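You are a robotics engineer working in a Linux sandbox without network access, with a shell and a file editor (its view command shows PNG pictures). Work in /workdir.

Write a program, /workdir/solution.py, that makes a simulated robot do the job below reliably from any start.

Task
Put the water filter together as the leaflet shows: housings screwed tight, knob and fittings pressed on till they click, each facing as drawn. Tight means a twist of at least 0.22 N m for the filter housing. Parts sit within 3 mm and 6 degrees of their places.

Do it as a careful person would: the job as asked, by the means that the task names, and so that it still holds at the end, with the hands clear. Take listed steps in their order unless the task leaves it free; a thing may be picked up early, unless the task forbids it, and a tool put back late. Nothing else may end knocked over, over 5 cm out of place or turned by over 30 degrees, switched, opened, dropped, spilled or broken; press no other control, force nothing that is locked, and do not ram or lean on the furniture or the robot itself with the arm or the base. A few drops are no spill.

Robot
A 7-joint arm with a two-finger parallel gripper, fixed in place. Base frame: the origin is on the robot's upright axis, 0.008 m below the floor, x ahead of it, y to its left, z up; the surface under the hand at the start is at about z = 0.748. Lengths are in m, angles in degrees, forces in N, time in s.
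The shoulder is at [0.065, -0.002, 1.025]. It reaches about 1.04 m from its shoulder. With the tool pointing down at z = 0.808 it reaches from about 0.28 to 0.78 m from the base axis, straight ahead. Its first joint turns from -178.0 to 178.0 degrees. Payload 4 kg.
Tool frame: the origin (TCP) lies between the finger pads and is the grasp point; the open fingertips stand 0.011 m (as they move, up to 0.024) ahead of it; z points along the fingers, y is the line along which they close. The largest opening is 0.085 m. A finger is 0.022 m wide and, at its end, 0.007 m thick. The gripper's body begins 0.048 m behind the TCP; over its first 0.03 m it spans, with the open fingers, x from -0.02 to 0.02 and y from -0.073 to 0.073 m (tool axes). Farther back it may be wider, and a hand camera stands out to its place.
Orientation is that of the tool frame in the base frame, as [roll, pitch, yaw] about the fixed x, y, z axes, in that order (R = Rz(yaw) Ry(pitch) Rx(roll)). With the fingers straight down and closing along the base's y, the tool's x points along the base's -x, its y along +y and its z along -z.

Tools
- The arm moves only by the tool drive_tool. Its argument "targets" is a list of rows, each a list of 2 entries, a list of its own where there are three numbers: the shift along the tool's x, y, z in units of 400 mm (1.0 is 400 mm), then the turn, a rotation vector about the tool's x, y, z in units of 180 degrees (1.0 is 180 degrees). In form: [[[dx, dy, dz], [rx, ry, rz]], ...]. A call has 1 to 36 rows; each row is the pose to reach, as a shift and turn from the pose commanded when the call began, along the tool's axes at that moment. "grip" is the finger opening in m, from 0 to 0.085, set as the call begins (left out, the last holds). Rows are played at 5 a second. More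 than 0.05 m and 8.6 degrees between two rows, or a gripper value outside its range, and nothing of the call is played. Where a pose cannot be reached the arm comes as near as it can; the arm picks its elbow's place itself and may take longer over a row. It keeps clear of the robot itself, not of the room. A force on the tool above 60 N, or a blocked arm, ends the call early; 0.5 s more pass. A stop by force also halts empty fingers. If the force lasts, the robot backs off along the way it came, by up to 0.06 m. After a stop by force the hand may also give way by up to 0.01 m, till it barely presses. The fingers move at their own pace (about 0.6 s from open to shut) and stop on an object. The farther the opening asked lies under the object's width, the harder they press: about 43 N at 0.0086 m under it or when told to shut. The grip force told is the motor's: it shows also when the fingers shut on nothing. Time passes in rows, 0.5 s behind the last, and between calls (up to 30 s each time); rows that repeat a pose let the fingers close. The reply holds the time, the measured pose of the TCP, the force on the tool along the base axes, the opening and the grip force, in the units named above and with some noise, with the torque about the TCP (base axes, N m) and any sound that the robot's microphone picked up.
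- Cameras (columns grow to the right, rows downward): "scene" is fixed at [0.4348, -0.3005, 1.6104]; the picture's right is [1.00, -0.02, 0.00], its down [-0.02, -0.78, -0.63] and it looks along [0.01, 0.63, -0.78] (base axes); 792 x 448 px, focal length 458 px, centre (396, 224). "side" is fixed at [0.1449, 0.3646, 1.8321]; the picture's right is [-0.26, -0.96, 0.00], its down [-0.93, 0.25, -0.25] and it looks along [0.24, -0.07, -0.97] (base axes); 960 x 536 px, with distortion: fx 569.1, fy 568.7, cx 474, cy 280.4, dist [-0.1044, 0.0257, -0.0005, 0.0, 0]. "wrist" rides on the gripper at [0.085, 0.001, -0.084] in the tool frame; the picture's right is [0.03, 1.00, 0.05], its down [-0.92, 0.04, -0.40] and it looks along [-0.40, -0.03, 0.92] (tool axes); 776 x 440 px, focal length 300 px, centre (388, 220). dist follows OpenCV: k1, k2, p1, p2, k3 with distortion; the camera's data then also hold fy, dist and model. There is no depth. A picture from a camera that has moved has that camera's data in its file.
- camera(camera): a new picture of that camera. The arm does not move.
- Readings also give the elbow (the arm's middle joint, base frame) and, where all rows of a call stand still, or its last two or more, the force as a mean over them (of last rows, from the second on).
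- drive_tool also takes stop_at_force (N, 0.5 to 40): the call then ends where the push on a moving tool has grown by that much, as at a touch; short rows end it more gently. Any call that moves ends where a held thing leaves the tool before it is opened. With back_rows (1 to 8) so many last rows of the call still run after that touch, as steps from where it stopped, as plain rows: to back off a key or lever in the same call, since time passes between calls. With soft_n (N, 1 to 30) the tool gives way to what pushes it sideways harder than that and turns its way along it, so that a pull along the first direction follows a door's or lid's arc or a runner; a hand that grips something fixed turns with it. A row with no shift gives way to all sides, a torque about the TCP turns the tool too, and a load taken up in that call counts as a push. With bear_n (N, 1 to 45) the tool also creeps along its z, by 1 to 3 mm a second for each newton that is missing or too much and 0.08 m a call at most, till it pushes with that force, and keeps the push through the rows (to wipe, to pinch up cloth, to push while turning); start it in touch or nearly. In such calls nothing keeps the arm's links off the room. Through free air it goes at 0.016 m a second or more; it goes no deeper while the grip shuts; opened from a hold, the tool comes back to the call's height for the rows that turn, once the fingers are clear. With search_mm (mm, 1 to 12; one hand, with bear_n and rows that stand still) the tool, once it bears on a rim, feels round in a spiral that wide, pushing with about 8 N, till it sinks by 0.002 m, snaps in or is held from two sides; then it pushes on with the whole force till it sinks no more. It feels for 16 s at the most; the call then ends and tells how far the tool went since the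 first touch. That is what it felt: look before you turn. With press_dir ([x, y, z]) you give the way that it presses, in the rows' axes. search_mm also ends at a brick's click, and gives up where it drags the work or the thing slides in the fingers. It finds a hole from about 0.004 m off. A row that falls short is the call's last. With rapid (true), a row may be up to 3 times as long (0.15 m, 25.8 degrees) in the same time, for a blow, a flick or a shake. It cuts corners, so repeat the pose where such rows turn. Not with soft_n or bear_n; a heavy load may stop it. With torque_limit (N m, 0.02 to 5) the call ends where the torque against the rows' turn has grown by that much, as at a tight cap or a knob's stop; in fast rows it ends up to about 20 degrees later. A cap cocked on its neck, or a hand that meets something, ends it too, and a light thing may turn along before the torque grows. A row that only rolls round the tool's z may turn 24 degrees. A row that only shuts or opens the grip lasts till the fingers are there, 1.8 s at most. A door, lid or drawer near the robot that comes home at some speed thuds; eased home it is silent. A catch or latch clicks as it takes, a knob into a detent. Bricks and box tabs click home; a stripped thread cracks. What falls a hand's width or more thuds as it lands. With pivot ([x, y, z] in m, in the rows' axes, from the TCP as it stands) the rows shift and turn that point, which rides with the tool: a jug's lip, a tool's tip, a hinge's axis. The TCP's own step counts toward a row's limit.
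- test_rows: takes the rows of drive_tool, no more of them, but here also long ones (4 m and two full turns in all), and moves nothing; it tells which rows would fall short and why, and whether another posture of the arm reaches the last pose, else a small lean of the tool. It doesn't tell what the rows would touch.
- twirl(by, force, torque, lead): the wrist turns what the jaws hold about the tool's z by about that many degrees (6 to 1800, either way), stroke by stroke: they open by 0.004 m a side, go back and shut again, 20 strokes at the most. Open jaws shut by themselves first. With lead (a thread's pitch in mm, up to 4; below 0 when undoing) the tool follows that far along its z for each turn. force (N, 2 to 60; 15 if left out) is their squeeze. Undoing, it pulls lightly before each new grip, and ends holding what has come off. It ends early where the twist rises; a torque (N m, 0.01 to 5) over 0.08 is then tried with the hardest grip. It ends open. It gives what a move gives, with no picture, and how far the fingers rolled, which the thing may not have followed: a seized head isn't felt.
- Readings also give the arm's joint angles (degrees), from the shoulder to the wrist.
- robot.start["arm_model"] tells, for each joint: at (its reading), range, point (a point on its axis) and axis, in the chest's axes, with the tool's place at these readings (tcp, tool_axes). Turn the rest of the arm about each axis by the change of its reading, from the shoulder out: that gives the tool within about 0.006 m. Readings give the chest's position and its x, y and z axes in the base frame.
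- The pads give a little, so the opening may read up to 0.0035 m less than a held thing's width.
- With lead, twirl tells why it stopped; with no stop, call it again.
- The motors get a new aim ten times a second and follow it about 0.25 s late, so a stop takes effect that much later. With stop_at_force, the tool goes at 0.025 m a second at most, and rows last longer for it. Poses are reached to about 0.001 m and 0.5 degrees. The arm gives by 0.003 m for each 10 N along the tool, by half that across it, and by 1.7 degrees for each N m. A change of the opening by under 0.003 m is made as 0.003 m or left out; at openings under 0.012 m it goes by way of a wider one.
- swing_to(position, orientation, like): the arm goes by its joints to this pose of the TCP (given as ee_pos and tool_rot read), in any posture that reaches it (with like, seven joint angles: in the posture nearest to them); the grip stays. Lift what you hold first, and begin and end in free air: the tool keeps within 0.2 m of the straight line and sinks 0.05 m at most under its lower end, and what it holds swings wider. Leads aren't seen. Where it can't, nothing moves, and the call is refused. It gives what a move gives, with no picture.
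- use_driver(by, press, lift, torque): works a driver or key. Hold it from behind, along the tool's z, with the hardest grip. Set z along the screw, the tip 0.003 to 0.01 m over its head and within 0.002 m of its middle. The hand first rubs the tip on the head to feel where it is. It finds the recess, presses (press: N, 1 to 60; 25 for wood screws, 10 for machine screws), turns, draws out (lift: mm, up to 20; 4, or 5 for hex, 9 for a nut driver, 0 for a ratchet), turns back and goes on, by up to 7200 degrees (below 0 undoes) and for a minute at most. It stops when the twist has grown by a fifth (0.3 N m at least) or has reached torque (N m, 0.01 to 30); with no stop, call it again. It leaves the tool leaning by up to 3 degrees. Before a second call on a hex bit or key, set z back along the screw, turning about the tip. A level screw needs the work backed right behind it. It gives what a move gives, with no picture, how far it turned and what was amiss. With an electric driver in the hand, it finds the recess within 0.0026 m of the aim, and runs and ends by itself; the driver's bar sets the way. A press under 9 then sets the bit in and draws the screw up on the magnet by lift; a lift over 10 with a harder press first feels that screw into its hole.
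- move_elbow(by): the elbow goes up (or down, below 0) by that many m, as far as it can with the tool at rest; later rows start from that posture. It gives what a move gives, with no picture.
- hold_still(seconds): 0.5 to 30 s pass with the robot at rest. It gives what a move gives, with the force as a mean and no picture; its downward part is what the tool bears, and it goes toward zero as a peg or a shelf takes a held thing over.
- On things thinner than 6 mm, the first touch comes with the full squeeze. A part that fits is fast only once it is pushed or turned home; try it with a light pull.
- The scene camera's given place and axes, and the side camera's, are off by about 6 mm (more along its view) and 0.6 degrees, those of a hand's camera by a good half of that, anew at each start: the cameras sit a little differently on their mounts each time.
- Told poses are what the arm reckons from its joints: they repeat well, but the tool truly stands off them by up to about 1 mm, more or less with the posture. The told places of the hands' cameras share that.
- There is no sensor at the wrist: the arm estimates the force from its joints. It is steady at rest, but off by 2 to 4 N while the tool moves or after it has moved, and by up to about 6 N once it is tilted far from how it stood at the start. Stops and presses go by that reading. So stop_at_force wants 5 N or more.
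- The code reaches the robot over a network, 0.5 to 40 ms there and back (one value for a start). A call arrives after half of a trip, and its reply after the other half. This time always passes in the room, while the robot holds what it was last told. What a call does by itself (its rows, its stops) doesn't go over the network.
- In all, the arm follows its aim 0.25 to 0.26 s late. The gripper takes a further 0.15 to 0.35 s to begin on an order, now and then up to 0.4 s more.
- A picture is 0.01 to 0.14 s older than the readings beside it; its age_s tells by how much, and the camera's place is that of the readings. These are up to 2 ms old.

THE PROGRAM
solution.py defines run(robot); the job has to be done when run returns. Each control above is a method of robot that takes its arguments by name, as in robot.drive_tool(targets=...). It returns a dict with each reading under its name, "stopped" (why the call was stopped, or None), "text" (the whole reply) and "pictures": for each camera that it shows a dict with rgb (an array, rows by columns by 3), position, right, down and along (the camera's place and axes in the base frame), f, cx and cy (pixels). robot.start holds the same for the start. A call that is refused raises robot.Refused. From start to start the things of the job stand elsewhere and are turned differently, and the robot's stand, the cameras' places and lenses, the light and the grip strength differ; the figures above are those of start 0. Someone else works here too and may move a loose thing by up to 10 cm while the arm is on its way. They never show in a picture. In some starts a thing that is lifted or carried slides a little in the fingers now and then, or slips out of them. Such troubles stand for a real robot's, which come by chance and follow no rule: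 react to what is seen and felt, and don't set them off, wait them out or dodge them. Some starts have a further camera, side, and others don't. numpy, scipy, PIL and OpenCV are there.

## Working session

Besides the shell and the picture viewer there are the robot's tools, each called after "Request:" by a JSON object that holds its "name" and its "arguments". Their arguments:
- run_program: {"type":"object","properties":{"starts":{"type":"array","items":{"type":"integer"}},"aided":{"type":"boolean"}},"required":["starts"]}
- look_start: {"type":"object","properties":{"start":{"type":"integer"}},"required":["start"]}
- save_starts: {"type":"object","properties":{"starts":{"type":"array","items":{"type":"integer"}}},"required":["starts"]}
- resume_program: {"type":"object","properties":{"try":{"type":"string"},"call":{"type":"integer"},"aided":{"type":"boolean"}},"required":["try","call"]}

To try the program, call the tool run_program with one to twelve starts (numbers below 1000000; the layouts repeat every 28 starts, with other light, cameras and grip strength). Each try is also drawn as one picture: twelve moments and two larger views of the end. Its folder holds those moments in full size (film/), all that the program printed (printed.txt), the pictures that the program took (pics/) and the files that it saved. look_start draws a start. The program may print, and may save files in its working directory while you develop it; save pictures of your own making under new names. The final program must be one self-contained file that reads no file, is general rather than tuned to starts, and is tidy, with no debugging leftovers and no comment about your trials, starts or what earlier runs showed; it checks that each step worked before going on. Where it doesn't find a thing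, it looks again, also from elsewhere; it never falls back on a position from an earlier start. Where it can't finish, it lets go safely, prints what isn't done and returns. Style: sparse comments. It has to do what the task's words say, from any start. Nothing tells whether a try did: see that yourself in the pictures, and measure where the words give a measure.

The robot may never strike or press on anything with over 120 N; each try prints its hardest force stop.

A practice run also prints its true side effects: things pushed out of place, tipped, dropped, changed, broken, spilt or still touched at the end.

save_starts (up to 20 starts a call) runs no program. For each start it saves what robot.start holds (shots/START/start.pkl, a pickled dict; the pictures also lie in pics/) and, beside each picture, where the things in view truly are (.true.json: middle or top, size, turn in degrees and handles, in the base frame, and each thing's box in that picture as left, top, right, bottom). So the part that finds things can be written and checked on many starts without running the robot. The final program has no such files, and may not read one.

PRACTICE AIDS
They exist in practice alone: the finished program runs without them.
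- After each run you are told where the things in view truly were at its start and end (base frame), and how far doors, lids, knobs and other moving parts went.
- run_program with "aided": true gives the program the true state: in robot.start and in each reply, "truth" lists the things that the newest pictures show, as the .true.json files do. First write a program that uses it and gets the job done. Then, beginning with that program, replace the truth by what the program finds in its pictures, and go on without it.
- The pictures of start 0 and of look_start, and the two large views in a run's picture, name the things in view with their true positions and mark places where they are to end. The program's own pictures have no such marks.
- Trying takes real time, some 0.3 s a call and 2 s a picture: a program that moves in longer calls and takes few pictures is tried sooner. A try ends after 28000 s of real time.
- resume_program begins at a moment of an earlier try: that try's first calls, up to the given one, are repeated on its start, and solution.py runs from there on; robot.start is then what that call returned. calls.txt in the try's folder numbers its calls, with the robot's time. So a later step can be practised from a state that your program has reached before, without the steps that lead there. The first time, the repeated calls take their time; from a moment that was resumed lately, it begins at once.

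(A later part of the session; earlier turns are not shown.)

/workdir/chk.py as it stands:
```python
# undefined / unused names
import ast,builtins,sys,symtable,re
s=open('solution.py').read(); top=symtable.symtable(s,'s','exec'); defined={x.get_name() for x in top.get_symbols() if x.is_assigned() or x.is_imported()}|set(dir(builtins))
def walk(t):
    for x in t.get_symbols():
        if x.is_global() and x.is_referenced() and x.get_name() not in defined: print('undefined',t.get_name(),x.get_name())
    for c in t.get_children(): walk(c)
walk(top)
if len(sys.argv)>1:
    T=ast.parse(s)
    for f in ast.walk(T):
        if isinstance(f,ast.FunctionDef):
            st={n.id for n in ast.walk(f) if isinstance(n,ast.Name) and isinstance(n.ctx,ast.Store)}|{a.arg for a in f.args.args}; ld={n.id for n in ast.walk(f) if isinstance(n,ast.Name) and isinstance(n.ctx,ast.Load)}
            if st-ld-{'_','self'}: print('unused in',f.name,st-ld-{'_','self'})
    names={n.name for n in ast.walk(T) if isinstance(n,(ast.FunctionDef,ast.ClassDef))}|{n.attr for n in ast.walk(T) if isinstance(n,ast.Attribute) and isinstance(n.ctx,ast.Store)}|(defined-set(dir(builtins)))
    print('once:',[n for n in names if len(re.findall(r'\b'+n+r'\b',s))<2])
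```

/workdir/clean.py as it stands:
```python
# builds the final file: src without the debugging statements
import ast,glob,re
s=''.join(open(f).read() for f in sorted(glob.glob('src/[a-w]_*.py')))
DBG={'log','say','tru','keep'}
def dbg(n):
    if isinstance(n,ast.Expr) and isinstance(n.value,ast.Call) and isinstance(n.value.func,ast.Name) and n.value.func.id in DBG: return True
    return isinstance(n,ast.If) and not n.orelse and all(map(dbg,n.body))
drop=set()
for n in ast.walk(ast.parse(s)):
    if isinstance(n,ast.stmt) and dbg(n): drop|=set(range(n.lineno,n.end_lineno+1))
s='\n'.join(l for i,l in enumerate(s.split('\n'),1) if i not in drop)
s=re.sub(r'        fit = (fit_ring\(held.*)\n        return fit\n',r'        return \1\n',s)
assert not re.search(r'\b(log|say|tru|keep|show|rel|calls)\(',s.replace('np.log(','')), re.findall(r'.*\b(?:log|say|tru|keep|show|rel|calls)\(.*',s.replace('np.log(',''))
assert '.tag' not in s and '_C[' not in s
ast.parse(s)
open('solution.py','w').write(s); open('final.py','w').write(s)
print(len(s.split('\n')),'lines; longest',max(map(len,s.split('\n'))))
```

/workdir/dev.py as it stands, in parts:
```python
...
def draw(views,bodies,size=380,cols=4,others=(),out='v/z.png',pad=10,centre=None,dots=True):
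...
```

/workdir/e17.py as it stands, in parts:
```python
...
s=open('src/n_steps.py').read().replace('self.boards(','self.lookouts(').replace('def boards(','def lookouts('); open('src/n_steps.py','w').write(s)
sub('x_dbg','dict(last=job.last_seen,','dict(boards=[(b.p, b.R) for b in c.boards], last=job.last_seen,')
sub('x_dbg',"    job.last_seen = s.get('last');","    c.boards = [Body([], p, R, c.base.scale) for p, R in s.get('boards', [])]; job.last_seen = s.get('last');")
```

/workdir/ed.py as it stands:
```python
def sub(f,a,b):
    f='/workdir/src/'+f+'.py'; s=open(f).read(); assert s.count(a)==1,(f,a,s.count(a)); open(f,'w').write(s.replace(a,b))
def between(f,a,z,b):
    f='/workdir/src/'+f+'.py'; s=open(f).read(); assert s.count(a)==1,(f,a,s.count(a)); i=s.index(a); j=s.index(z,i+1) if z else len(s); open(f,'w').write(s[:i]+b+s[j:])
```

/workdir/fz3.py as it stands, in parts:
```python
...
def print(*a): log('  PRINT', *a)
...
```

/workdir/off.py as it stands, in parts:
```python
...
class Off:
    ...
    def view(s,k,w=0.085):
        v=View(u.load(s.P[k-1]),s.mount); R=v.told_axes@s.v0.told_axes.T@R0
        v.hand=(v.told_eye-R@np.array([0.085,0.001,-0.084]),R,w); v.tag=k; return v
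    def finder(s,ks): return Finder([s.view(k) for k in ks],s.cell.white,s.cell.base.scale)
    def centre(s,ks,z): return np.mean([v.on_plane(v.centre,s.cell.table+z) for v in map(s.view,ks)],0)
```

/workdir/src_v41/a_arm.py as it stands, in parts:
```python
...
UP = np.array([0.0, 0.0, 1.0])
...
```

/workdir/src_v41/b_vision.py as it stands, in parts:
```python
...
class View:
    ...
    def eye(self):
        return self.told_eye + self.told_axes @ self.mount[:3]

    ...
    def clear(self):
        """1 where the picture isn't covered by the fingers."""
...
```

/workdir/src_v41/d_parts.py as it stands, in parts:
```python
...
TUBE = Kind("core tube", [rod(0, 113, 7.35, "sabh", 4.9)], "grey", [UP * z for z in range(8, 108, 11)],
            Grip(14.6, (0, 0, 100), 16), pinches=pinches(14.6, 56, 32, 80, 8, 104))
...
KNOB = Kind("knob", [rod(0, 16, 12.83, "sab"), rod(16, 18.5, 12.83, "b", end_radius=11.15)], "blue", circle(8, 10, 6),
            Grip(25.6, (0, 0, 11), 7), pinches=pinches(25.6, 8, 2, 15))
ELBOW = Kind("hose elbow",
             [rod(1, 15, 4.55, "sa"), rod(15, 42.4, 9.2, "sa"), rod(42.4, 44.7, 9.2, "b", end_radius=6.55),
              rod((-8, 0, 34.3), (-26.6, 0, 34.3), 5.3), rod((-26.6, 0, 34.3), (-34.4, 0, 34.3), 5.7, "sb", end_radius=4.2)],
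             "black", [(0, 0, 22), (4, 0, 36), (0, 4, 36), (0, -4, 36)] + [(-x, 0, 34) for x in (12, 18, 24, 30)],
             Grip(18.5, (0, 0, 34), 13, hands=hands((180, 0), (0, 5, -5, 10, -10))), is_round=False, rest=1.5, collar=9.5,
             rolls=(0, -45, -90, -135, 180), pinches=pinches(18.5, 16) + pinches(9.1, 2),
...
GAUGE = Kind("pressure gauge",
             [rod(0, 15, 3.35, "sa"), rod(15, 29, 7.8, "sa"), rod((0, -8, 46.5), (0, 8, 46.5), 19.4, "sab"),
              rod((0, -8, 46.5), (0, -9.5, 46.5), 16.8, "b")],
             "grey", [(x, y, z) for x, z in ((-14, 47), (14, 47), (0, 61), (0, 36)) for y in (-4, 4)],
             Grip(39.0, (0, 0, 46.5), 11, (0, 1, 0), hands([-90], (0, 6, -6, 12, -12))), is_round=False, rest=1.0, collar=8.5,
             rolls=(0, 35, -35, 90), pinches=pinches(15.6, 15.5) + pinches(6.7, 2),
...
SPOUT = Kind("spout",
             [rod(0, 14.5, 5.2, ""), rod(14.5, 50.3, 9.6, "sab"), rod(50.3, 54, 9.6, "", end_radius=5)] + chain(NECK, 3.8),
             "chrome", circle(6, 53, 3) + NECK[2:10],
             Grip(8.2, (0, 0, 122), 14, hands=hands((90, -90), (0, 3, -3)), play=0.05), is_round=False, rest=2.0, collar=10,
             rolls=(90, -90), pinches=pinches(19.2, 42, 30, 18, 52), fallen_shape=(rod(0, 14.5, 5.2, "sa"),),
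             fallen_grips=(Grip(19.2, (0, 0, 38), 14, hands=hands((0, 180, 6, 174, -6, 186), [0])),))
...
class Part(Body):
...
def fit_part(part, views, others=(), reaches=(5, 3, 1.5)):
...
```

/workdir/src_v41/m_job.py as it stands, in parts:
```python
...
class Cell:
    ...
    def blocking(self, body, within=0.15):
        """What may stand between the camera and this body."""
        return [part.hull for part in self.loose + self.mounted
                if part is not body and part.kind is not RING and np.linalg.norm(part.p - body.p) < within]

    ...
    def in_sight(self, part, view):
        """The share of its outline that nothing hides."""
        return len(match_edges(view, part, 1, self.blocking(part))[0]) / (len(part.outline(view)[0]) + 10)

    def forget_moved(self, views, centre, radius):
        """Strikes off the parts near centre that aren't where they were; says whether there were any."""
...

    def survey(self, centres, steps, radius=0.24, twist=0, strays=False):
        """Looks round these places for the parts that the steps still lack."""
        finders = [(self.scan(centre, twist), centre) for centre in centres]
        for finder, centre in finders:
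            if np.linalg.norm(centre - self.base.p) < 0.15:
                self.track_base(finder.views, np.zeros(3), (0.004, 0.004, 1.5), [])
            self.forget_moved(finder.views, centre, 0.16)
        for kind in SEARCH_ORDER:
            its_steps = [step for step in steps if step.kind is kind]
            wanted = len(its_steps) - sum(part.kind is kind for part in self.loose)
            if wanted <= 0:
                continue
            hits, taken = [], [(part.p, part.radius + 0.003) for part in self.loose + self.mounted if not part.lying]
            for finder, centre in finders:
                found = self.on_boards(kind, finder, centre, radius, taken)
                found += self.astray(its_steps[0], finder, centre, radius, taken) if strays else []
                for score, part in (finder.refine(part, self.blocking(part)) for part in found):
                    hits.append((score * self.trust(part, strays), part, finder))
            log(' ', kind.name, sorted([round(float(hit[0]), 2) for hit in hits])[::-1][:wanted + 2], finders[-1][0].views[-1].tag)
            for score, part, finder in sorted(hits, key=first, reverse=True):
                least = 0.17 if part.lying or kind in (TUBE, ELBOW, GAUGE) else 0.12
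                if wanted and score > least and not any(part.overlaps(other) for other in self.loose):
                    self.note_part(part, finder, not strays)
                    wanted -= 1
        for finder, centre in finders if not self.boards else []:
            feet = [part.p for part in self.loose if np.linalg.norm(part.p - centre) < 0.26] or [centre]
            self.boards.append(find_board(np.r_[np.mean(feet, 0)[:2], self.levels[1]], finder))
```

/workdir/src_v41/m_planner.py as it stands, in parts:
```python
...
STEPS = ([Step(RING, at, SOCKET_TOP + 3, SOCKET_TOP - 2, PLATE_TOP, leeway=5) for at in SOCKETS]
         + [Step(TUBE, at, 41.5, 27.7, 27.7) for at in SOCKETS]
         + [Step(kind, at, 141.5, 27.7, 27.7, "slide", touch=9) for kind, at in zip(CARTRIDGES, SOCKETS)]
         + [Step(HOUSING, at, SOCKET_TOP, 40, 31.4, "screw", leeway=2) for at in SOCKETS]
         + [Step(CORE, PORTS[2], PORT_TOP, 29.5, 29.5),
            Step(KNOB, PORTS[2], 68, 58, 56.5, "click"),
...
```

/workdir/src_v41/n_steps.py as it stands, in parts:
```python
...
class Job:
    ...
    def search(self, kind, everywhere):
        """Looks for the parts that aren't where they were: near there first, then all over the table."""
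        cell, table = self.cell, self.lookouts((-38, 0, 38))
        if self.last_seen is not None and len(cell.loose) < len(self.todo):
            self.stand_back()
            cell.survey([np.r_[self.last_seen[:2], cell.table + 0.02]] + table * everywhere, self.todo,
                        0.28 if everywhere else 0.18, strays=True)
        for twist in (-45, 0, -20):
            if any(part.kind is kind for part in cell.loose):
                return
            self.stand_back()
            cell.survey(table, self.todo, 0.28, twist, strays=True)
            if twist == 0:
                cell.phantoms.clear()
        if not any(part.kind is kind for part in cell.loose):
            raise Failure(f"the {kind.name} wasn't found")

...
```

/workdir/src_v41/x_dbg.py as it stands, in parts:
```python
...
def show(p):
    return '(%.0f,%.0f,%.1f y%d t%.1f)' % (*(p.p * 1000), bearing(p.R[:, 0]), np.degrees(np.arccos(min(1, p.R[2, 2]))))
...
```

View /workdir/v/z.png

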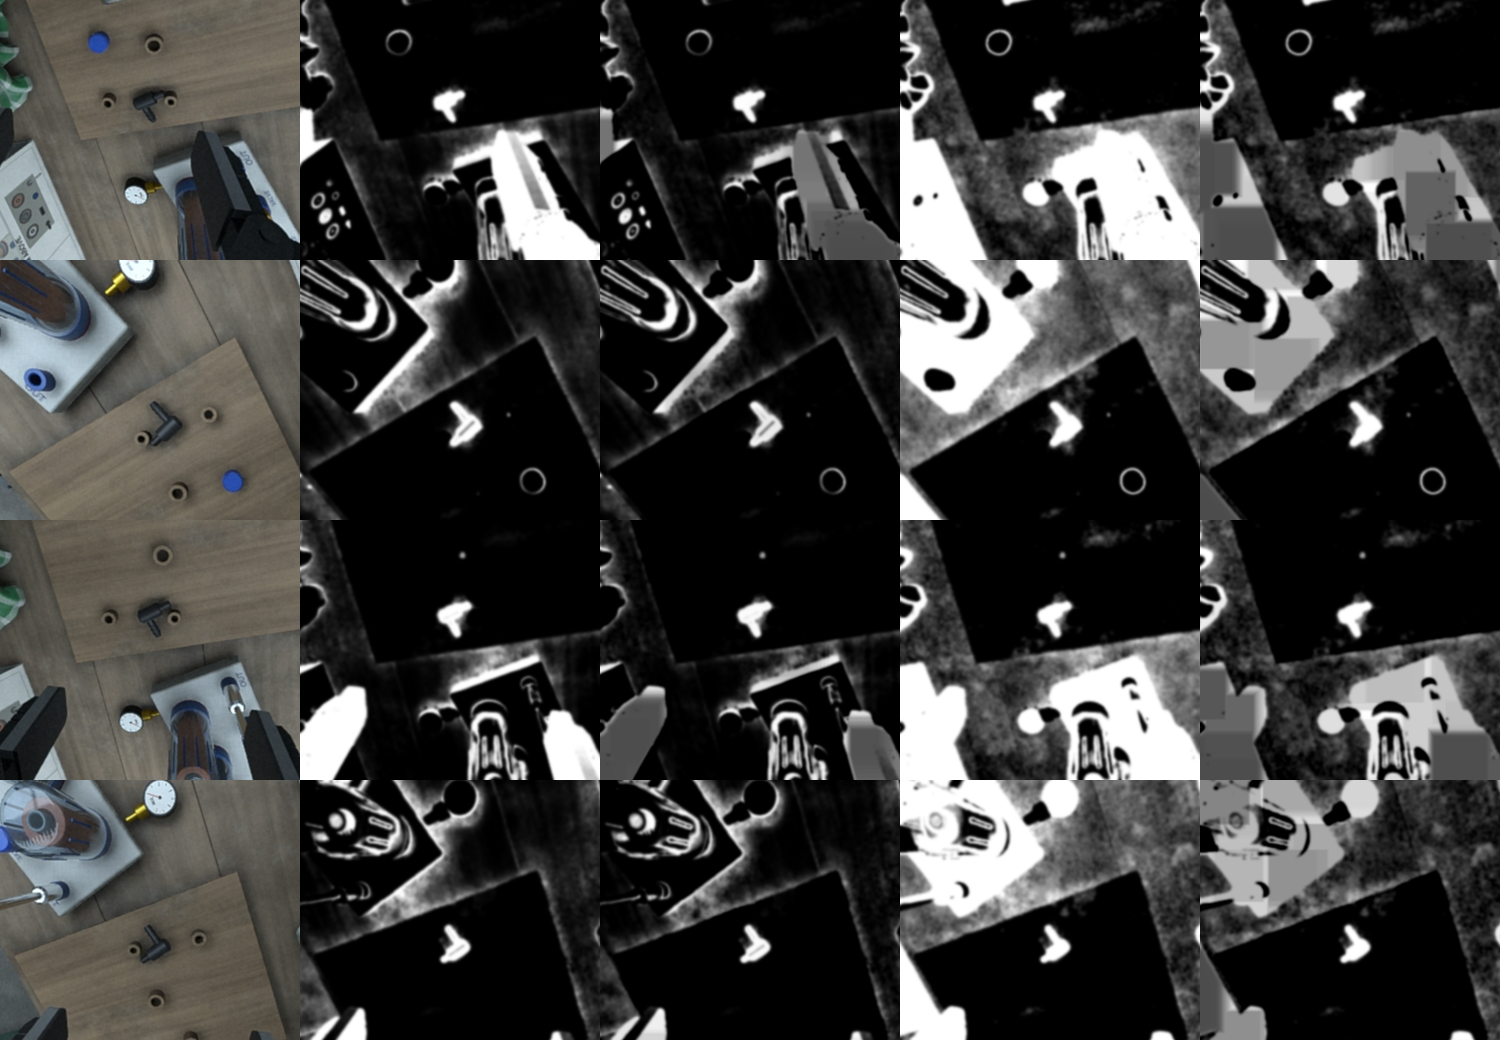

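```bash
cd /workdir && cat > t54b.py <<'E'
from off import *
o=Off('053_start1054'); c=o.cell
Q=[]
c.scan=lambda centre,twist=0: o.finder(Q.pop(0))
def sv(groups,todo,z,**k):
    Q[:]=groups; c.survey([o.centre(g,z) for g in groups],todo,**k); print('LOOSE',[(p.kind.name,dev.show(p)) for p in c.loose if p.kind in (ELBOW,GAUGE,SPOUT,KNOB)])
L=dev.log; dev.log=lambda *a:0
sv([(8,9,10,11),(12,13,14,15)],STEPS,0.03); dev.log=L
def done(n):
    c.fitted=[Part(s.kind,(s.at+UP*s.seat)*c.base.scale/1000,np.eye(3),c.base.scale) for s in n]
    c.loose=[p for p in c.loose if p.kind not in [s.kind for s in n]]
    return [s for s in STEPS if s not in n]
todo=done(STEPS[:13])
pickle.dump(([(b.p,b.R) for b in c.boards],c.holders,[(p.kind.name,p.p,p.R) for p in c.loose]),open('t54.pkl','wb'))
kn=[p for p in c.loose if p.kind is KNOB][0]; c.loose.remove(kn)
v=o.view(84,0.036)
print([(p.kind.name,round(c.in_sight(p,v),2),round(fit_part(p,[v],c.blocking(p))[1],2)) for p in c.loose])
c.forget_moved([v],kn.grip_point,0.15)
V=[o.view(k) for k in (85,86,87,88)]
print([(p.kind.name,round(fit_part(p,V,c.blocking(p))[1],2)) for p in c.loose])
sv([(85,86,87,88)],todo,0.02,radius=0.18,strays=True)
for k,w in ((89,.036),(95,.018),(104,.054)):
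    v=o.view(k,w); print(k,[(p.kind.name,round(c.in_sight(p,v),2),round(fit_part(p,[v],c.blocking(p))[1],2)) for p in c.loose])
E_=[p for p in c.loose if p.kind is ELBOW]
if E_: draw(V+[o.view(90),o.view(104)],E_,size=300,cols=6)
todo=done(STEPS[:14]+STEPS[16:]); c.loose=[p for p in c.loose if p.kind is not ELBOW]
sv([(105,106,107,108)],todo,0.02,radius=0.18,strays=True)
E
python t54b.py; tail -75 runs/053_start1054/calls.txt | head -3; grep -n "camera" runs/053_start1054/calls.txt | sed -n '77,81p;98,110p' | tr '\n' ';'
```

```text
LOOSE [('knob', '(700,304,766.4 y0 t0.0)'), ('spout', '(695,207,833.6 y-41 t3.3)'), ('hose elbow', '(585,329,781.0 y-55 t1.6)'), ('pressure gauge', '(610,364,791.0 y-10 t0.4)')]
[('spout', 0.49, np.float64(0.83)), ('hose elbow', 0.85, np.float64(0.21)), ('pressure gauge', 0.91, np.float64(0.18))]
   gone [('hose elbow', '(585,329,781.0 y-55 t1.6)'), ('pressure gauge', '(610,364,791.0 y-10 t0.4)')]
[('spout', np.float64(0.72))]
  knob [0.6, 0.6, 0.32] 88
     (702,305,766.0 y0 t0.0)
  hose elbow [0.42, 0.42, 0.27] 88
     (595,344,766.8 y-28 t89.6)
  pressure gauge [0.18, 0.18, 0.14] 88
     dial -0.22 1.53
     dial -0.17 1.35
     dial 0.17 1.66
     dial 0.41 0.8
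     (603,326,772.2 y-179 t97.1)
LOOSE [('spout', '(695,207,833.6 y-41 t3.3)'), ('knob', '(702,305,766.0 y0 t0.0)'), ('hose elbow', '(595,344,766.8 y-28 t89.6)'), ('pressure gauge', '(603,326,772.2 y-179 t97.1)')]
89 [('spout', 0.31, np.float64(0.88)), ('knob', 0.87, np.float64(0.74)), ('hose elbow', 0.57, np.float64(0.91)), ('pressure gauge', 0.78, np.float64(0.4))]
95 [('spout', 0.92, np.float64(0.81)), ('knob', 0.87, np.float64(0.0)), ('hose elbow', 0.25, 0.0), ('pressure gauge', 0.92, np.float64(0.46))]
104 [('spout', 0.57, np.float64(0.2)), ('knob', 0.85, np.float64(0.04)), ('hose elbow', 0.68, np.float64(0.93)), ('pressure gauge', 0.73, np.float64(0.21))]
  hose elbow [0.22, 0.22, 0.17] 108
LOOSE [('pressure gauge', '(603,326,772.2 y-179 t97.1)')]
625 1196.8 s drive_tool
626 1203.1 s swing_to
627 1203.1 s camera
447:447 843.8 s camera;450:450 847.2 s camera;452:452 853.6 s camera;460:460 867.6 s camera;463:463 871.3 s camera;564:564 1034.6 s camera;567:567 1039.0 s camera;570:570 1043.6 s camera;573:573 1048.2 s camera;576:576 1052.0 s camera;578:578 1085.3 s camera;588:588 1108.2 s camera;591:591 1112.7 s camera;594:594 1117.3 s camera;597:597 1121.1 s camera;601:601 1148.7 s camera;604:604 1154.9 s camera;606:606 1157.8 s camera;
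```

View /workdir/v/z.png

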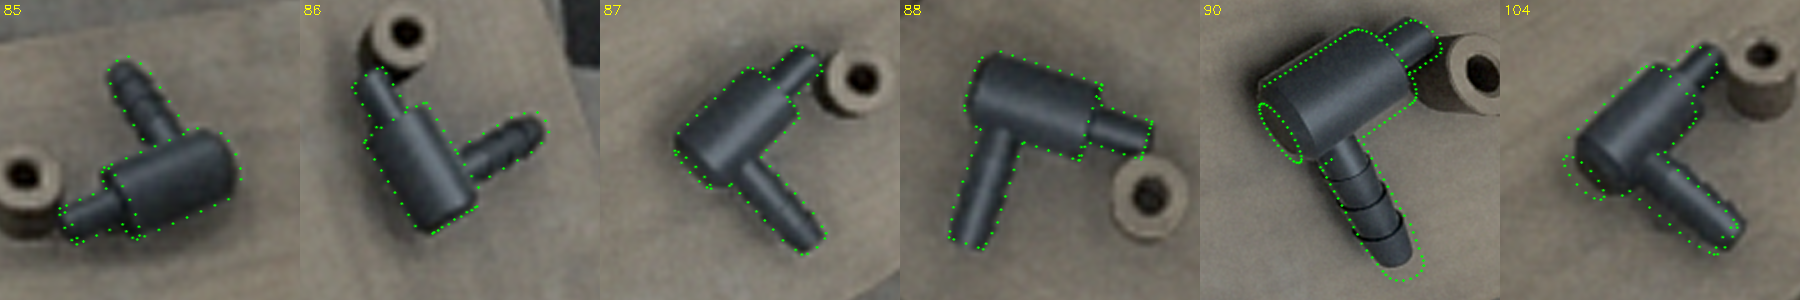

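```bash
cd /workdir && sed -n 450,461p runs/053_start1054/calls.txt | tr '\n' ';'; cat > solution.py <<'E'
def run(robot):
    s = robot.start
    print(s["ee_pos"], s["tool_rot"], s["force"], s["grip_width"], [l for l in s["text"].split("\n") if "heard" in l])
    for cam in ("scene", "wrist"):
        r = robot.camera(camera=cam)
        print([(t["name"], t["centre"], t["tilt"]) for t in r.get("truth") or [] if t["name"][:4] in ("hose", "pres")])
E
```

```text
450 847.2 s camera;451 853.6 s drive_tool;452 853.6 s camera;453 854.6 s drive_tool;454 856.1 s drive_tool;455 857.3 s drive_tool;456 858.6 s drive_tool;457 860.1 s drive_tool;458 865.7 s drive_tool;459 867.6 s swing_to;460 867.6 s camera;461 868.5 s drive_tool;
```

Request:
{"name": "resume_program", "arguments": {"try": "053_start1054", "call": 457, "aided": true}}

```text
start 1054: the program ran to its end; ended at 860 s after 2 calls; force stops 0; side effects: wf valve is still touched; picture: runs/054_start1054/film.png
truly, at the start (base frame, m): filter base middle [0.367, 0.442, 0.765], turned -27.0 degrees; sealing ring middle [0.168, 0.821, 0.768], turned 40.0 degrees; core tube middle [0.093, 0.727, 0.817], turned 161.0 degrees; white sediment cartridge middle [0.002, 0.677, 0.811], turned -22.0 degrees; sealing ring middle [0.228, 0.749, 0.768], turned 42.0 degrees; core tube middle [0.164, 0.674, 0.817], turned -113.0 degrees; black carbon cartridge middle [0.115, 0.532, 0.811], turned -7.0 degrees; sealing ring middle [0.283, 0.691, 0.768], turned 65.0 degrees; core tube middle [0.205, 0.595, 0.817], turned 56.0 degrees; orange ceramic cartridge middle [0.088, 0.6, 0.811], turned 22.0 degrees; valve core middle [0.636, 0.266, 0.78], turned 49.0 degrees; filter housing middle [0.482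, 0.239, 0.819], turned -98.0 degrees; filter housing middle [0.541, 0.159, 0.819], turned -94.0 degrees; filter housing middle [0.606, 0.123, 0.819], turned -160.0 degrees; hose elbow middle [0.584, 0.331, 0.781], turned -55.0 degrees; pressure gauge middle [0.609, 0.368, 0.792], turned -10.0 degrees
truly, at the end (base frame, m): filter base middle [0.368, 0.442, 0.765], turned -27.0 degrees; sealing ring middle [0.459, 0.428, 0.773], turned 131.0 degrees; core tube middle [0.459, 0.428, 0.831], turned 3.0 degrees; white sediment cartridge middle [0.304, 0.508, 0.825], turned 136.0 degrees; sealing ring middle [0.382, 0.468, 0.773], turned -31.0 degrees; core tube middle [0.382, 0.468, 0.831], turned 140.0 degrees; black carbon cartridge middle [0.381, 0.469, 0.825], turned -129.0 degrees; sealing ring middle [0.304, 0.508, 0.773], turned -72.0 degrees; core tube middle [0.305, 0.508, 0.831], turned -122.0 degrees; orange ceramic cartridge middle [0.458, 0.429, 0.825], turned -66.0 degrees; valve core middle [0.636, 0.266, 0.951], turned 52.0 degrees; filter housing middle [0.305, 0.508, 0.838], turned -21.0 degrees; filter housing middle [0.459, 0.428, 0.838], turned 149.0 degrees; filter housing middle [0.382, 0.468, 0.838], turned 93.0 degrees; hose elbow middle [0.586, 0.345, 0.765], turned -28.0 degrees; pressure gauge middle [0.509, 0.494, 0.751], turned -34.0 degrees
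[0.6356, 0.2684, 0.9747] [179.1, 7.3, 89.9] [1.1, -0.8, -0.5] 0.0205 []
[('hose elbow', [0.586, 0.345, 0.765], 90), ('pressure gauge', [0.509, 0.494, 0.751], 90)]
[('hose elbow', [0.586, 0.345, 0.765], 90), ('pressure gauge', [0.509, 0.494, 0.751], 90)]
```

Request:
{"name": "resume_program", "arguments": {"try": "053_start1054", "call": 454, "aided": true}}

```text
start 1054: the program ran to its end; ended at 856 s after 2 calls; force stops 0; side effects: the hand isn't clear of wf valve; picture: runs/055_start1054/film.png
truly, at the start (base frame, m): filter base middle [0.367, 0.442, 0.765], turned -27.0 degrees; sealing ring middle [0.168, 0.821, 0.768], turned 40.0 degrees; core tube middle [0.093, 0.727, 0.817], turned 161.0 degrees; white sediment cartridge middle [0.002, 0.677, 0.811], turned -22.0 degrees; sealing ring middle [0.228, 0.749, 0.768], turned 42.0 degrees; core tube middle [0.164, 0.674, 0.817], turned -113.0 degrees; black carbon cartridge middle [0.115, 0.532, 0.811], turned -7.0 degrees; sealing ring middle [0.283, 0.691, 0.768], turned 65.0 degrees; core tube middle [0.205, 0.595, 0.817], turned 56.0 degrees; orange ceramic cartridge middle [0.088, 0.6, 0.811], turned 22.0 degrees; valve core middle [0.636, 0.266, 0.78], turned 49.0 degrees; filter housing middle [0.482, 0.239, 0.819], turned -98.0 degrees; filter housing middle [0.541, 0.159, 0.819], turned -94.0 degrees; filter housing middle [0.606, 0.123, 0.819], turned -160.0 degrees; hose elbow middle [0.584, 0.331, 0.781], turned -55.0 degrees; pressure gauge middle [0.609, 0.368, 0.792], turned -10.0 degrees
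truly, at the end (base frame, m): filter base middle [0.368, 0.442, 0.765], turned -27.0 degrees; sealing ring middle [0.459, 0.428, 0.773], turned 131.0 degrees; core tube middle [0.459, 0.428, 0.831], turned 3.0 degrees; white sediment cartridge middle [0.304, 0.508, 0.825], turned 136.0 degrees; sealing ring middle [0.382, 0.468, 0.773], turned -31.0 degrees; core tube middle [0.382, 0.468, 0.831], turned 140.0 degrees; black carbon cartridge middle [0.381, 0.469, 0.825], turned -129.0 degrees; sealing ring middle [0.304, 0.508, 0.773], turned -72.0 degrees; core tube middle [0.305, 0.508, 0.831], turned -122.0 degrees; orange ceramic cartridge middle [0.458, 0.429, 0.825], turned -66.0 degrees; valve core middle [0.636, 0.266, 0.78], turned 49.0 degrees; filter housing middle [0.305, 0.508, 0.838], turned -21.0 degrees; filter housing middle [0.459, 0.428, 0.838], turned 149.0 degrees; filter housing middle [0.382, 0.468, 0.838], turned 93.0 degrees; hose elbow middle [0.584, 0.331, 0.781], turned -55.0 degrees; pressure gauge middle [0.609, 0.368, 0.792], turned -10.0 degrees
[0.637, 0.2684, 0.8031] [179.3, 7.8, 89.9] [-0.5, 0.8, 1.2] 0.03 []
[('hose elbow', [0.584, 0.331, 0.781], 2), ('pressure gauge', [0.609, 0.368, 0.792], 0)]
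[('hose elbow', [0.584, 0.331, 0.781], 2), ('pressure gauge', [0.609, 0.368, 0.792], 0)]
```

```bash
cd /workdir && cat src/e_plan.py
```

```text
def hand_boxes(width):
    """The room the hand takes, as (low, high) corners over x, |y| and z of the tool."""
    tip, half = fingertip_reach(width), width / 2
    return np.array([
        [(-0.011, half, tip - 0.038), (0.011, half + 0.0075, tip)],
        [(-0.008, half, tip - 0.038), (0.008, half + 0.015, tip - 0.006)],
        [(-0.0195, min(half, 0.018), -0.048), (0.0195, half + 0.03, tip - 0.036)],
        [(-0.02, 0, -0.08), (0.02, 0.064 + 0.2 * half, -0.045)],
        [(-0.038, 0, -0.11), (0.038, 0.064, -0.078)],
        [(-0.047, 0, -0.3), (0.08, 0.047, -0.11)],
        [(0.03, 0, -0.12), (0.11, 0.025, -0.072)]])


def hand_bottom(p, R, width):
    corners = np.vstack([box_corners(*box.T) for box in hand_boxes(width)])
    return p[2] + min((corners @ R[2]).min(), (corners * [1, -1, 1] @ R[2]).min())


def clearance(p, R, width, cloud):
    """The hand's distance from the nearest point of the cloud."""
    boxes = hand_boxes(width)
    local = (cloud - p) @ R
    local[:, 1] = np.abs(local[:, 1])
    outside = np.maximum(np.maximum(boxes[:, None, 0] - local, local - boxes[:, None, 1]), 0)
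    return np.sqrt((outside ** 2).sum(-1).min(initial=1.0))


def grasp_pose(part, yaw, lean, roll, floor, holders):
    """The TCP's pose on a part; the angles are in the part's axes.

    The fingertips stay over the floor and the holders' points, and then grip more with their low corner."""
    R = part.R @ tool_down(yaw, lean) @ rotvec([np.radians(roll), 0, 0])
    reach, back = fingertip_reach(part.width), part.opening / 2 + 0.0075
    p = part.grip_point - R[:, 2] * (reach - (part.grip.depth + part.grip.slope * abs(np.sin(np.radians(lean)))) / 1000)
    corner = p + R @ [-np.copysign(0.011, R[2, 0]), 0, reach]
    lifts = max(0.0, floor + 0.0003 - corner[2] + abs(R[2, 1]) * back) + np.arange(0, 0.012, 0.0004)[:, None]
    share = 0.75 * ramp(lifts, 0, 0.004) * ramp(abs(R[2, 0]), 0.03, 0.2)
    places = p + UP * lifts + share * (part.grip_point - corner) * [1, 1, 0]
    x, y, z = ((holders[:, None] - places) @ R).T
    blocked = ((np.abs(x) < 0.012) & (np.abs(y) > part.width / 2) & (np.abs(y) < back + 0.001) & (z < reach)).any(1)
    return places[-1 if blocked.all() else blocked.argmin()], R


def as_gripped(part, p, R):
    """The part in the tool's frame, once the pads have centred and squared it."""
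    held = part.seen_from(p, R)
    axis = held.R @ held.grip.axis
    return held.turned(rotvec(np.cross(axis, unit(axis * [1, 0, 1]))), held.grip_point, held.grip_point * [0, -1, 0])


def tool_pose(held, foot, facing):
    R = facing @ held.R.T
    return foot - R @ held.p, R
```

```bash
cd /workdir && cp final.py solution.py && python - <<'E'
import glob,re,collections
R=collections.defaultdict(list)
for f in sorted(glob.glob('runs/04[4-9]*/log.txt')+glob.glob('runs/050*/log.txt')):
    L=open(f).read().split('\n'); cur=None; pend=None
    for i,l in enumerate(L):
        m=re.match(r'([a-z ]+) [\d.]+ call \d+',l)
        if m: cur=m[1]; pend=None
        m=re.match(r'  ([a-z][a-z ]*) \[([\d.]+)',l)
        if m and m[1]==cur:
            for n in L[i+1:i+7]:
                t=re.match(r' +\(.* t([\d.]+)\)',n)
                if t: pend=(cur,float(m[2]),float(t[1])>45); break
                if not n.startswith('     '): break
        if pend and "isn't where" in l: R[pend[0],pend[2],'false'].append(pend[1]); pend=None
        if pend and l.split()[:1] in (['grip'],['nudge']): R[pend[0],pend[2],'real'].append(pend[1]); pend=None
for k in sorted(R): print(k,sorted(R[k]))
E
cat src/m_planner.py
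```

```text
('black cartridge', False, 'real') [0.55, 0.59, 0.61, 0.63, 0.71]
('core tube', False, 'false') [0.21, 0.22, 0.23]
('core tube', False, 'real') [0.43, 0.44, 0.47, 0.47, 0.49, 0.5, 0.51, 0.52, 0.53, 0.54, 0.59]
('core tube', True, 'false') [0.2, 0.26, 0.27, 0.31, 0.4]
('core tube', True, 'real') [0.19, 0.19, 0.19, 0.2, 0.2, 0.21, 0.21, 0.21, 0.21, 0.21, 0.22, 0.24, 0.27, 0.27, 0.32, 0.33, 0.33, 0.34, 0.34, 0.34, 0.35, 0.36, 0.4, 0.41, 0.46, 0.59, 0.59, 0.6, 0.61, 0.61]
('filter housing', False, 'real') [0.23, 0.25, 0.27, 0.27, 0.27, 0.3, 0.34, 0.34, 0.34, 0.34, 0.34]
('hose elbow', False, 'false') [0.17, 0.2, 0.22]
('hose elbow', True, 'false') [0.17, 0.17, 0.17, 0.18, 0.18, 0.19, 0.21, 0.26]
('hose elbow', True, 'real') [0.17, 0.18, 0.18, 0.18, 0.19, 0.19, 0.19, 0.19, 0.19, 0.19, 0.19, 0.19, 0.19, 0.19, 0.2, 0.2, 0.2, 0.2, 0.2, 0.2, 0.2, 0.21, 0.21, 0.22, 0.22, 0.22, 0.23, 0.23, 0.25, 0.26, 0.26, 0.26, 0.27, 0.27, 0.27, 0.27, 0.28, 0.3, 0.3, 0.31, 0.31, 0.31, 0.31, 0.32, 0.34, 0.34, 0.41, 0.41, 0.41, 0.43, 0.44, 0.44, 0.46, 0.46, 0.47, 0.47, 0.47, 0.47, 0.48, 0.48, 0.49, 0.5, 0.5, 0.51, 0.51, 0.52, 0.55, 0.56]
('knob', False, 'real') [0.54, 0.54, 0.59, 0.6, 0.6, 0.6, 0.61, 0.61, 0.61, 0.62, 0.62, 0.62, 0.62, 0.63, 0.64, 0.67, 0.69]
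('orange cartridge', False, 'real') [0.3, 0.46, 0.47, 0.47, 0.47, 0.48, 0.48, 0.48, 0.48, 0.5, 0.5, 0.51, 0.51, 0.51, 0.51, 0.51, 0.53, 0.54, 0.54, 0.54, 0.55, 0.55, 0.6]
('pressure gauge', False, 'false') [0.17, 0.18, 0.19, 0.19, 0.2, 0.2, 0.21, 0.23, 0.25]
('pressure gauge', False, 'real') [0.41, 0.53]
('pressure gauge', True, 'false') [0.18, 0.18, 0.18, 0.19, 0.19, 0.19, 0.2, 0.21, 0.21, 0.22, 0.22, 0.24, 0.25, 0.27, 0.31, 0.31, 0.32, 0.44]
('pressure gauge', True, 'real') [0.19, 0.19, 0.19, 0.22, 0.22, 0.27, 0.27, 0.31, 0.32, 0.32, 0.32, 0.34, 0.35, 0.37, 0.38, 0.4, 0.4, 0.4, 0.41, 0.41, 0.42, 0.42, 0.44, 0.44, 0.44, 0.44, 0.44, 0.44, 0.45, 0.46, 0.46, 0.47, 0.47, 0.48, 0.48, 0.48, 0.52, 0.53, 0.55]
('sealing ring', False, 'false') [0.48]
('sealing ring', False, 'real') [0.39, 0.42, 0.45, 0.46, 0.46, 0.46, 0.48, 0.49, 0.49, 0.51, 0.53, 0.54, 0.56, 0.56, 0.57, 0.57, 0.58, 0.61, 0.61]
('spout', False, 'false') [0.13]
('spout', False, 'real') [0.15, 0.18]
('spout', True, 'real') [0.24, 0.24, 0.25, 0.26, 0.26, 0.27, 0.29, 0.29, 0.3, 0.3, 0.31, 0.32, 0.32, 0.32, 0.34, 0.34, 0.35, 0.35, 0.36, 0.36, 0.37, 0.37, 0.37, 0.37, 0.37, 0.39, 0.41, 0.41]
('valve core', False, 'real') [0.37, 0.47]
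('valve core', True, 'false') [0.25, 0.4, 0.46]
('valve core', True, 'real') [0.27, 0.27, 0.28, 0.29, 0.31, 0.31, 0.32, 0.32, 0.33, 0.34, 0.34, 0.35, 0.36, 0.36, 0.36, 0.37, 0.38, 0.38, 0.38, 0.39, 0.4, 0.42, 0.42, 0.42, 0.42, 0.42, 0.43, 0.44, 0.45, 0.46, 0.47, 0.47, 0.47, 0.48, 0.55]
('white cartridge', False, 'real') [0.49, 0.53, 0.57]


@dataclass(eq=False)
class Step:
    """Heights are those of the part's foot, in the base's mm."""
    kind: Kind
    at: np.ndarray
    mouth: float            # where it meets what takes it
    release: float          # how far down the hand brings it
    seat: float
    finish: str = "set"
    lean: float = 0.0       # the hand's best lean
    leeway: float = 14.0    # and how readily it is given up
    touch: float = 5.0      # N that count as a stop on the way in
    tilt: float = 0.0

    def for_grip(self, held):
        """A ring goes on aslant, with its far side hooked over the rim, as the finger inside it stops on the rim."""
        if held.lying and not self.kind.is_round:
            return replace(self, finish="stand", release=self.seat + 4)
        if self.kind is not RING:
            return self
        fingertip = [(x, 0, fingertip_reach(held.width)) for x in (-0.011, 0.011)]
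        under = np.clip(2.4 - held.local(fingertip)[:, 2].min(), 3.5, 10)
        release = SOCKET_TOP - 3.75 + under / 2
        return replace(self, tilt=np.degrees((under + 1.8) / 50.5), release=release, mouth=release + 5)


STEPS = ([Step(RING, at, SOCKET_TOP + 3, SOCKET_TOP - 2, PLATE_TOP, leeway=5) for at in SOCKETS]
         + [Step(TUBE, at, 41.5, 27.7, 27.7) for at in SOCKETS]
         + [Step(kind, at, 141.5, 27.7, 27.7, "slide", touch=9) for kind, at in zip(CARTRIDGES, SOCKETS)]
         + [Step(HOUSING, at, SOCKET_TOP, 40, 31.4, "screw", leeway=2) for at in SOCKETS]
         + [Step(CORE, PORTS[2], PORT_TOP, 29.5, 29.5),
            Step(KNOB, PORTS[2], 68, 58, 56.5, "click"),
            Step(ELBOW, PORTS[0], PORT_TOP, 31, 29.5, "click", lean=24, leeway=8),
            Step(GAUGE, PORTS[1], PORT_TOP, 31, 29.5, "click", lean=8),
            Step(SPOUT, PORTS[3], PORT_TOP, 31, 29.5, "click")])


@dataclass
class Plan:
    cost: float = np.inf
    found: Part = None      # the part as it is listed
    part: Part = None       # the same, spun and with the grip to use
    hand: tuple = ()        # yaw, lean, roll
    target: object = None   # the spin to seat it with, or the part as it is to be laid aside


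class Planner:
    """Chooses grasps that serve both to take a part and to put it where it goes."""

    def __init__(self, cell):
        self.cell, self.kin = cell, cell.arm.kin
        self.tried = []     # grasps that came to nothing
        self.nudges = []    # (place, direction)
        self.retakes = {}

    def seat_pose(self, step, held, z, spin):
        base = self.cell.base
        return tool_pose(held, base.world(step.at + UP * z), base.R @ rot_z(spin) @ rotvec([np.radians(step.tilt), 0, 0]))

    def roomiest(self, options, width, cloud, floor):
        """Of the options (cost, p, R, label), the one within reach that leaves the hand most room: (cost, label)."""
        best = np.inf, None
        for cost, p, R, label in sorted(options, key=first):
            if cost >= best[0]:
                break
            if R[2, 2] > -0.5 or hand_bottom(p, R, width) < floor - 0.001:
                continue
            tcp, *others = (np.linalg.norm(self.cell.overhang(p + R @ at)) for at in ((0, 0, 0), (0, 0, -0.38), (0.09, 0, -0.1)))
            if max(others) > tcp + 0.02:
                continue
            near = cloud[np.linalg.norm((cloud - p + 0.1 * R[:, 2])[:, :2], axis=1) < 0.22]
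            gap = min(clearance(p + UP * z, R, width, near) for z in (0, 0.05))
            cost += 8 * ramp(gap, 0.014, 0) ** 2
            q = self.kin.posture(p + UP * 0.025, R) if gap > 0.0005 and cost < best[0] else None
            if q is not None and self.kin.posture(p, R) is not None:
                cost += 0.3 * ramp(abs(q[6]), 60, 160) + 0.7 * bool(q[2]) + ramp(q[3], 30, 8) + 1.5 * ramp(abs(q[4]), 60, 100)
                best = min(best, (cost, label), key=first)
        return best

    def stood_up(self, step, spin):
        base = self.cell.base
        return Part(step.kind, base.world(step.at + UP * (step.seat + 1.5)), base.R @ rot_z(spin), base.scale)

    def retaking(self, step):
        """A fallen fitting is first stood up in its port. For each way it can face there, the cost to take it again."""
        key = step.kind, len(self.cell.fitted)
        if key not in self.retakes:
            parts = {spin: self.stood_up(step, spin) for spin in range(0, 360, 10)}
            self.retakes[key] = {spin: self.to_seat(step, part, Plan()).cost / 5 for spin, part in parts.items()
                                 if not any(other.hull.contains(part.skin, 4).any() for other in self.cell.mounted)}
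        return self.retakes[key]

    def seating(self, step, held, found=None):
        """The (cost, spin) to seat a part with."""
        cell, options = self.cell, []
        spins = dict.fromkeys(range(0, 360, 10), 0) if step.kind.is_round else self.retaking(step) if held.lying else {0: 0}
        step = step.for_grip(held)
        for spin, cost in spins.items():
            p, R = self.seat_pose(step, held, step.release, spin)
            cost += 0.3 * (1 + R[:, 0] @ cell.base.R[:, 1])
            options.append((cost + 2 * (step.finish == "screw" and abs(cell.arm.wrist_turn(p, R)) > 90), p, R, spin))
        return self.roomiest(options, held.width + 0.008, cell.cloud(found), cell.levels[2])

    def grip_cost(self, part, p, R):
        """A shallow bite, a holder close by and an earlier miss count against a grasp."""
        x, _, z = (part.grip_point - p) @ R
        bite = min(fingertip_reach(part.width) - z, 0.011 - abs(x))
        if bite < 0.0003:
            return np.inf
        gap = np.linalg.norm(self.cell.holders - part.grip_point, axis=1).min(initial=1) if part.kind is RING else 1
        misses = sum(ramp(np.linalg.norm(p - at), 0.014, 0.007) * ramp(angle_between(R, rot), 45, 10) for at, rot in self.tried)
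        return 10 * ramp(bite, min(part.grip.depth, 6) / 1000, 0) ** 2 + ramp(gap, 0.011, 0.004) + misses ** 2

    def cheapest(self, found, ways, leans, placing, best):
        """ways and leans are lists of (cost, choice); placing(part, held) gives the (cost, target) of what follows."""
        cell = self.cell
        cloud, ground = cell.cloud(found, with_base=True), cell.ground(ways[0][1])
        choices = [(way_cost + lean_cost + 0.3 * rank, part, (yaw, lean, roll)) for way_cost, part in ways
                   for lean_cost, lean in leans for rank, (yaw, roll) in enumerate(part.grip.hands)]
        for cost, part, hand in sorted(choices, key=first):
            if cost >= best.cost:
                break
            grasps = [(spun, *grasp_pose(spun, *hand, *ground))
                      for spun in map(part.spun, range(0, 360, 10) if part.kind.is_round else [0])]
            options = [(self.grip_cost(spun, p, R), p, R, spun) for spun, p, R in grasps]
            options = [option for option in options if cost + option[0] < best.cost]
            taking, part = self.roomiest(options, part.opening, cloud, ground[0])
            if cost + taking < best.cost:
                putting, target = placing(part, as_gripped(part, *grasp_pose(part, *hand, *ground)))
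                if cost + taking + putting < best.cost:
                    best = Plan(cost + taking + putting, found, part, hand, target)
        return best

    def to_seat(self, step, found, best, as_it_lies=None):
        leans = [(abs(lean - 48) / 14 if found.lying else abs(lean - step.lean) / step.leeway, lean)
                 for lean in range(-56, 57, 8)]
        ways = (as_it_lies or found).ways_to_take()
        return self.cheapest(found, ways, leans, lambda _, held: self.seating(step, held, found), best)

    def to_spot(self, step, found, best, spot):
        """Moves a part that is awkward to take to a clear spot, turned so that it can be taken from there."""
        cell = self.cell

        def move(turn):
            lowest = found.turned(turn, found.middle).skin[:, 2].min()
            return turn, found.middle, np.r_[(spot - found.middle)[:2], cell.table - lowest]

        def placing(part, held):
            laid = [(cost, part.turned(*motion)) for cost, motion in moves]
            options = [(cost, *tool_pose(held, there.p, there.R), there) for cost, there in laid]
            return self.roomiest(options, part.opening, cell.cloud(found, with_base=True), cell.table)

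        turns = [rot_z(yaw) for yaw in range(0, 360, 15)]
        at_rest = [found.turned(*move(turn @ found.laid_flat())) for turn in turns]
        later = np.array([self.to_seat(step, found, Plan(20.0), part).cost for part in at_rest])
        later += 0.08 * (np.roll(later, 1) + np.roll(later, -1))
        log('   later', np.round(later).astype(int))
        upside_down = found.R[2, 2] < -0.9
        tips = [(0, found.laid_flat() @ turn) for turn in turns] if upside_down else [(0, found.laid_flat()), (1, np.eye(3))]
        moves = [(cost + extra, move(turn @ tip)) for cost, turn in zip(later, turns) if cost < 20 for extra, tip in tips]
        leans = [(1.5 + abs(lean) / 20, lean + upright) for lean in range(-48, 49, 12)
                 for upright in ((90, -90) if found.lying else [0])]
        return self.cheapest(found, found.ways_to_shift(), leans, placing, best)

    def candidates(self, step):
        return sorted((part for part in self.cell.loose if part.kind is step.kind), key=lambda part: np.linalg.norm(part.p))

    def direct(self, step):
        plan = Plan()
        for found in self.candidates(step):
            plan = self.to_seat(step, found, plan)
        return plan

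    def choose(self, step):
        plan = self.direct(step)
        log('   direct', round(plan.cost, 2))
        if plan.part is None or (plan.part.lying and plan.cost > 7):
            spot = self.cell.clear_spot()
            for found in self.candidates(step):
                plan = self.to_spot(step, found, plan, spot)
        if plan.part: log('   plan', round(plan.cost, 2), plan.hand, plan.part.grip.point, int(wrap(bearing(plan.part.R[:,0])-bearing(plan.found.R[:,0]))), show(plan.part), show(plan.target) if isinstance(plan.target, Part) else plan.target)
        return plan

    def pushes(self, found, deg, floor):
        """Options (cost, p, R) for the shut fingers behind a part, from which they meet it as they go that way."""
        skin, way, across = found.skin, heading(deg), heading(deg + 90)
        crown = skin[skin[:, 2] > skin[:, 2].max() - 0.003].mean(0)
        for lane, z in product(np.linspace(-0.024, 0.024, 7), (floor + 0.003, crown[2] - 0.002)):
            met = skin[np.abs((skin - crown) @ across - lane) < 0.012] - crown
            behind = np.r_[crown[:2], z] + across * lane + way * ((met @ way).min(initial=0) - 0.014)
            for yaw, lean in product(range(0, 360, 90), (0, 12, -12, 28, -28)) if len(met) else []:
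                R = tool_down(deg + yaw, lean)
                p = behind + UP * 0.011 * abs(R[2, 0]) - R[:, 2] * fingertip_reach(0)
                if all(clearance(p + way * 0.022 + across * side, R, 0, skin) == 0 for side in (-0.003, 0.003)):
                    yield 80 * (abs(lane) + z - floor) + abs(lean) / 30, p, R

    def nudging(self, found, grasp_cost):
        """If the grasps on a fallen part are poor or have failed: the (p, R, stroke) that pushes it out of its corner."""
        cell, skin, middle = self.cell, found.skin, found.middle
        earlier = [way for at, way in self.nudges if np.linalg.norm(at - middle) < 0.015]
        misses = sum(np.linalg.norm(skin - at, axis=1).min() < 0.02 for at, _ in self.tried)
        if not found.lying or grasp_cost < 10 - 3 * misses + 4 * len(earlier):
            return None
        floor, holders = cell.ground(found)
        cloud = np.vstack([cell.cloud(found, with_base=True), holders])
        obstacles, best = KDTree(cloud), (np.inf, None)
        for deg in range(0, 360, 20):
            way = heading(deg)
            cost = sum(4 * ramp(obstacles.query(skin + way * far)[0].min(), 0.025, 0) ** 2 for far in (0.01, 0.02, 0.03))
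            cost += 1 - way @ unit(cell.base.world([0, 160, 0]) - middle) + sum(4 * max(0, way @ was) for was in earlier)
            cost += 10 * (cell.support(middle + way * 0.035, 0) > floor)
            if cost < best[0]:
                options = [(cost + extra, p, R, (p, R, way * 0.04)) for extra, p, R in self.pushes(found, deg, floor)]
                swept = np.vstack([cloud - way * far for far in np.linspace(0, 0.04, 4)])
                best = min(best, self.roomiest(options, 0, swept, floor), key=first)
        log('   nudge', round(best[0], 2), best[1] and (best[1][2] @ cell.base.R * 1000).round())
        return best[1]
```

```bash
cd /workdir && python - <<'E'
from ed import *
sub('m_job','''    def survey(self, centres, steps, radius=0.24, twist=0, strays=False):
        """Looks round these places for the parts that the steps still lack."""
''','''    def survey(self, centres, steps, radius=0.24, twist=0, missed=None):
        """Looks round these places for the parts that the steps still lack; once a kind is missed, also for strays."""
        strays = missed is not None
''')
sub('m_job','''                least = 0.17 if part.lying or kind in (TUBE, ELBOW, GAUGE) else 0.12
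''','''                elusive = part.lying or kind in (TUBE, ELBOW, GAUGE)
                least = 0.12 if not elusive else 0.17 if missed in (None, kind) else 0.26
''')
sub('n_steps','0.28 if everywhere else 0.18, strays=True)','0.28 if everywhere else 0.18, missed=kind)')
sub('n_steps','''0.28, twist, strays=True)
            if twist == 0:
                cell.phantoms.clear()
''','''0.28, twist, missed=kind)
            if twist == 0:
                cell.phantoms.clear()
                cell.loose = [part for part in cell.loose if part.kind is kind or not part.lying]
''')
E
python clean.py && python chk.py 1; cp -r src src_v42
sed -i 's/sv(\[(85,86,87,88)\],todo,0.02,radius=0.18,strays=True)/sv([(85,86,87,88)],todo,0.02,radius=0.18,missed=KNOB)/; s/sv(\[(105,106,107,108)\],todo,0.02,radius=0.18,strays=True)/sv([(105,106,107,108)],todo,0.02,radius=0.18,missed=ELBOW)/' t54b.py && python t54b.py | grep "LOOSE\|^  [a-z]"
```

```text
2048 lines; longest 130
unused in contains {'margin'}
once: []
LOOSE [('knob', '(700,304,766.4 y0 t0.0)'), ('spout', '(695,207,833.6 y-41 t3.3)'), ('hose elbow', '(585,329,781.0 y-55 t1.6)'), ('pressure gauge', '(610,364,791.0 y-10 t0.4)')]
  knob [0.6, 0.6, 0.32] 88
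  hose elbow [0.42, 0.42, 0.27] 88
  pressure gauge [0.18, 0.18, 0.14] 88
LOOSE [('spout', '(695,207,833.6 y-41 t3.3)'), ('knob', '(702,305,766.0 y0 t0.0)'), ('hose elbow', '(595,344,766.8 y-28 t89.6)')]
  hose elbow [0.3, 0.3, 0.22] 108
  pressure gauge [0.25, 0.25, 0.24] 108
LOOSE [('hose elbow', '(597,334,773.6 y-24 t89.4)')]
```

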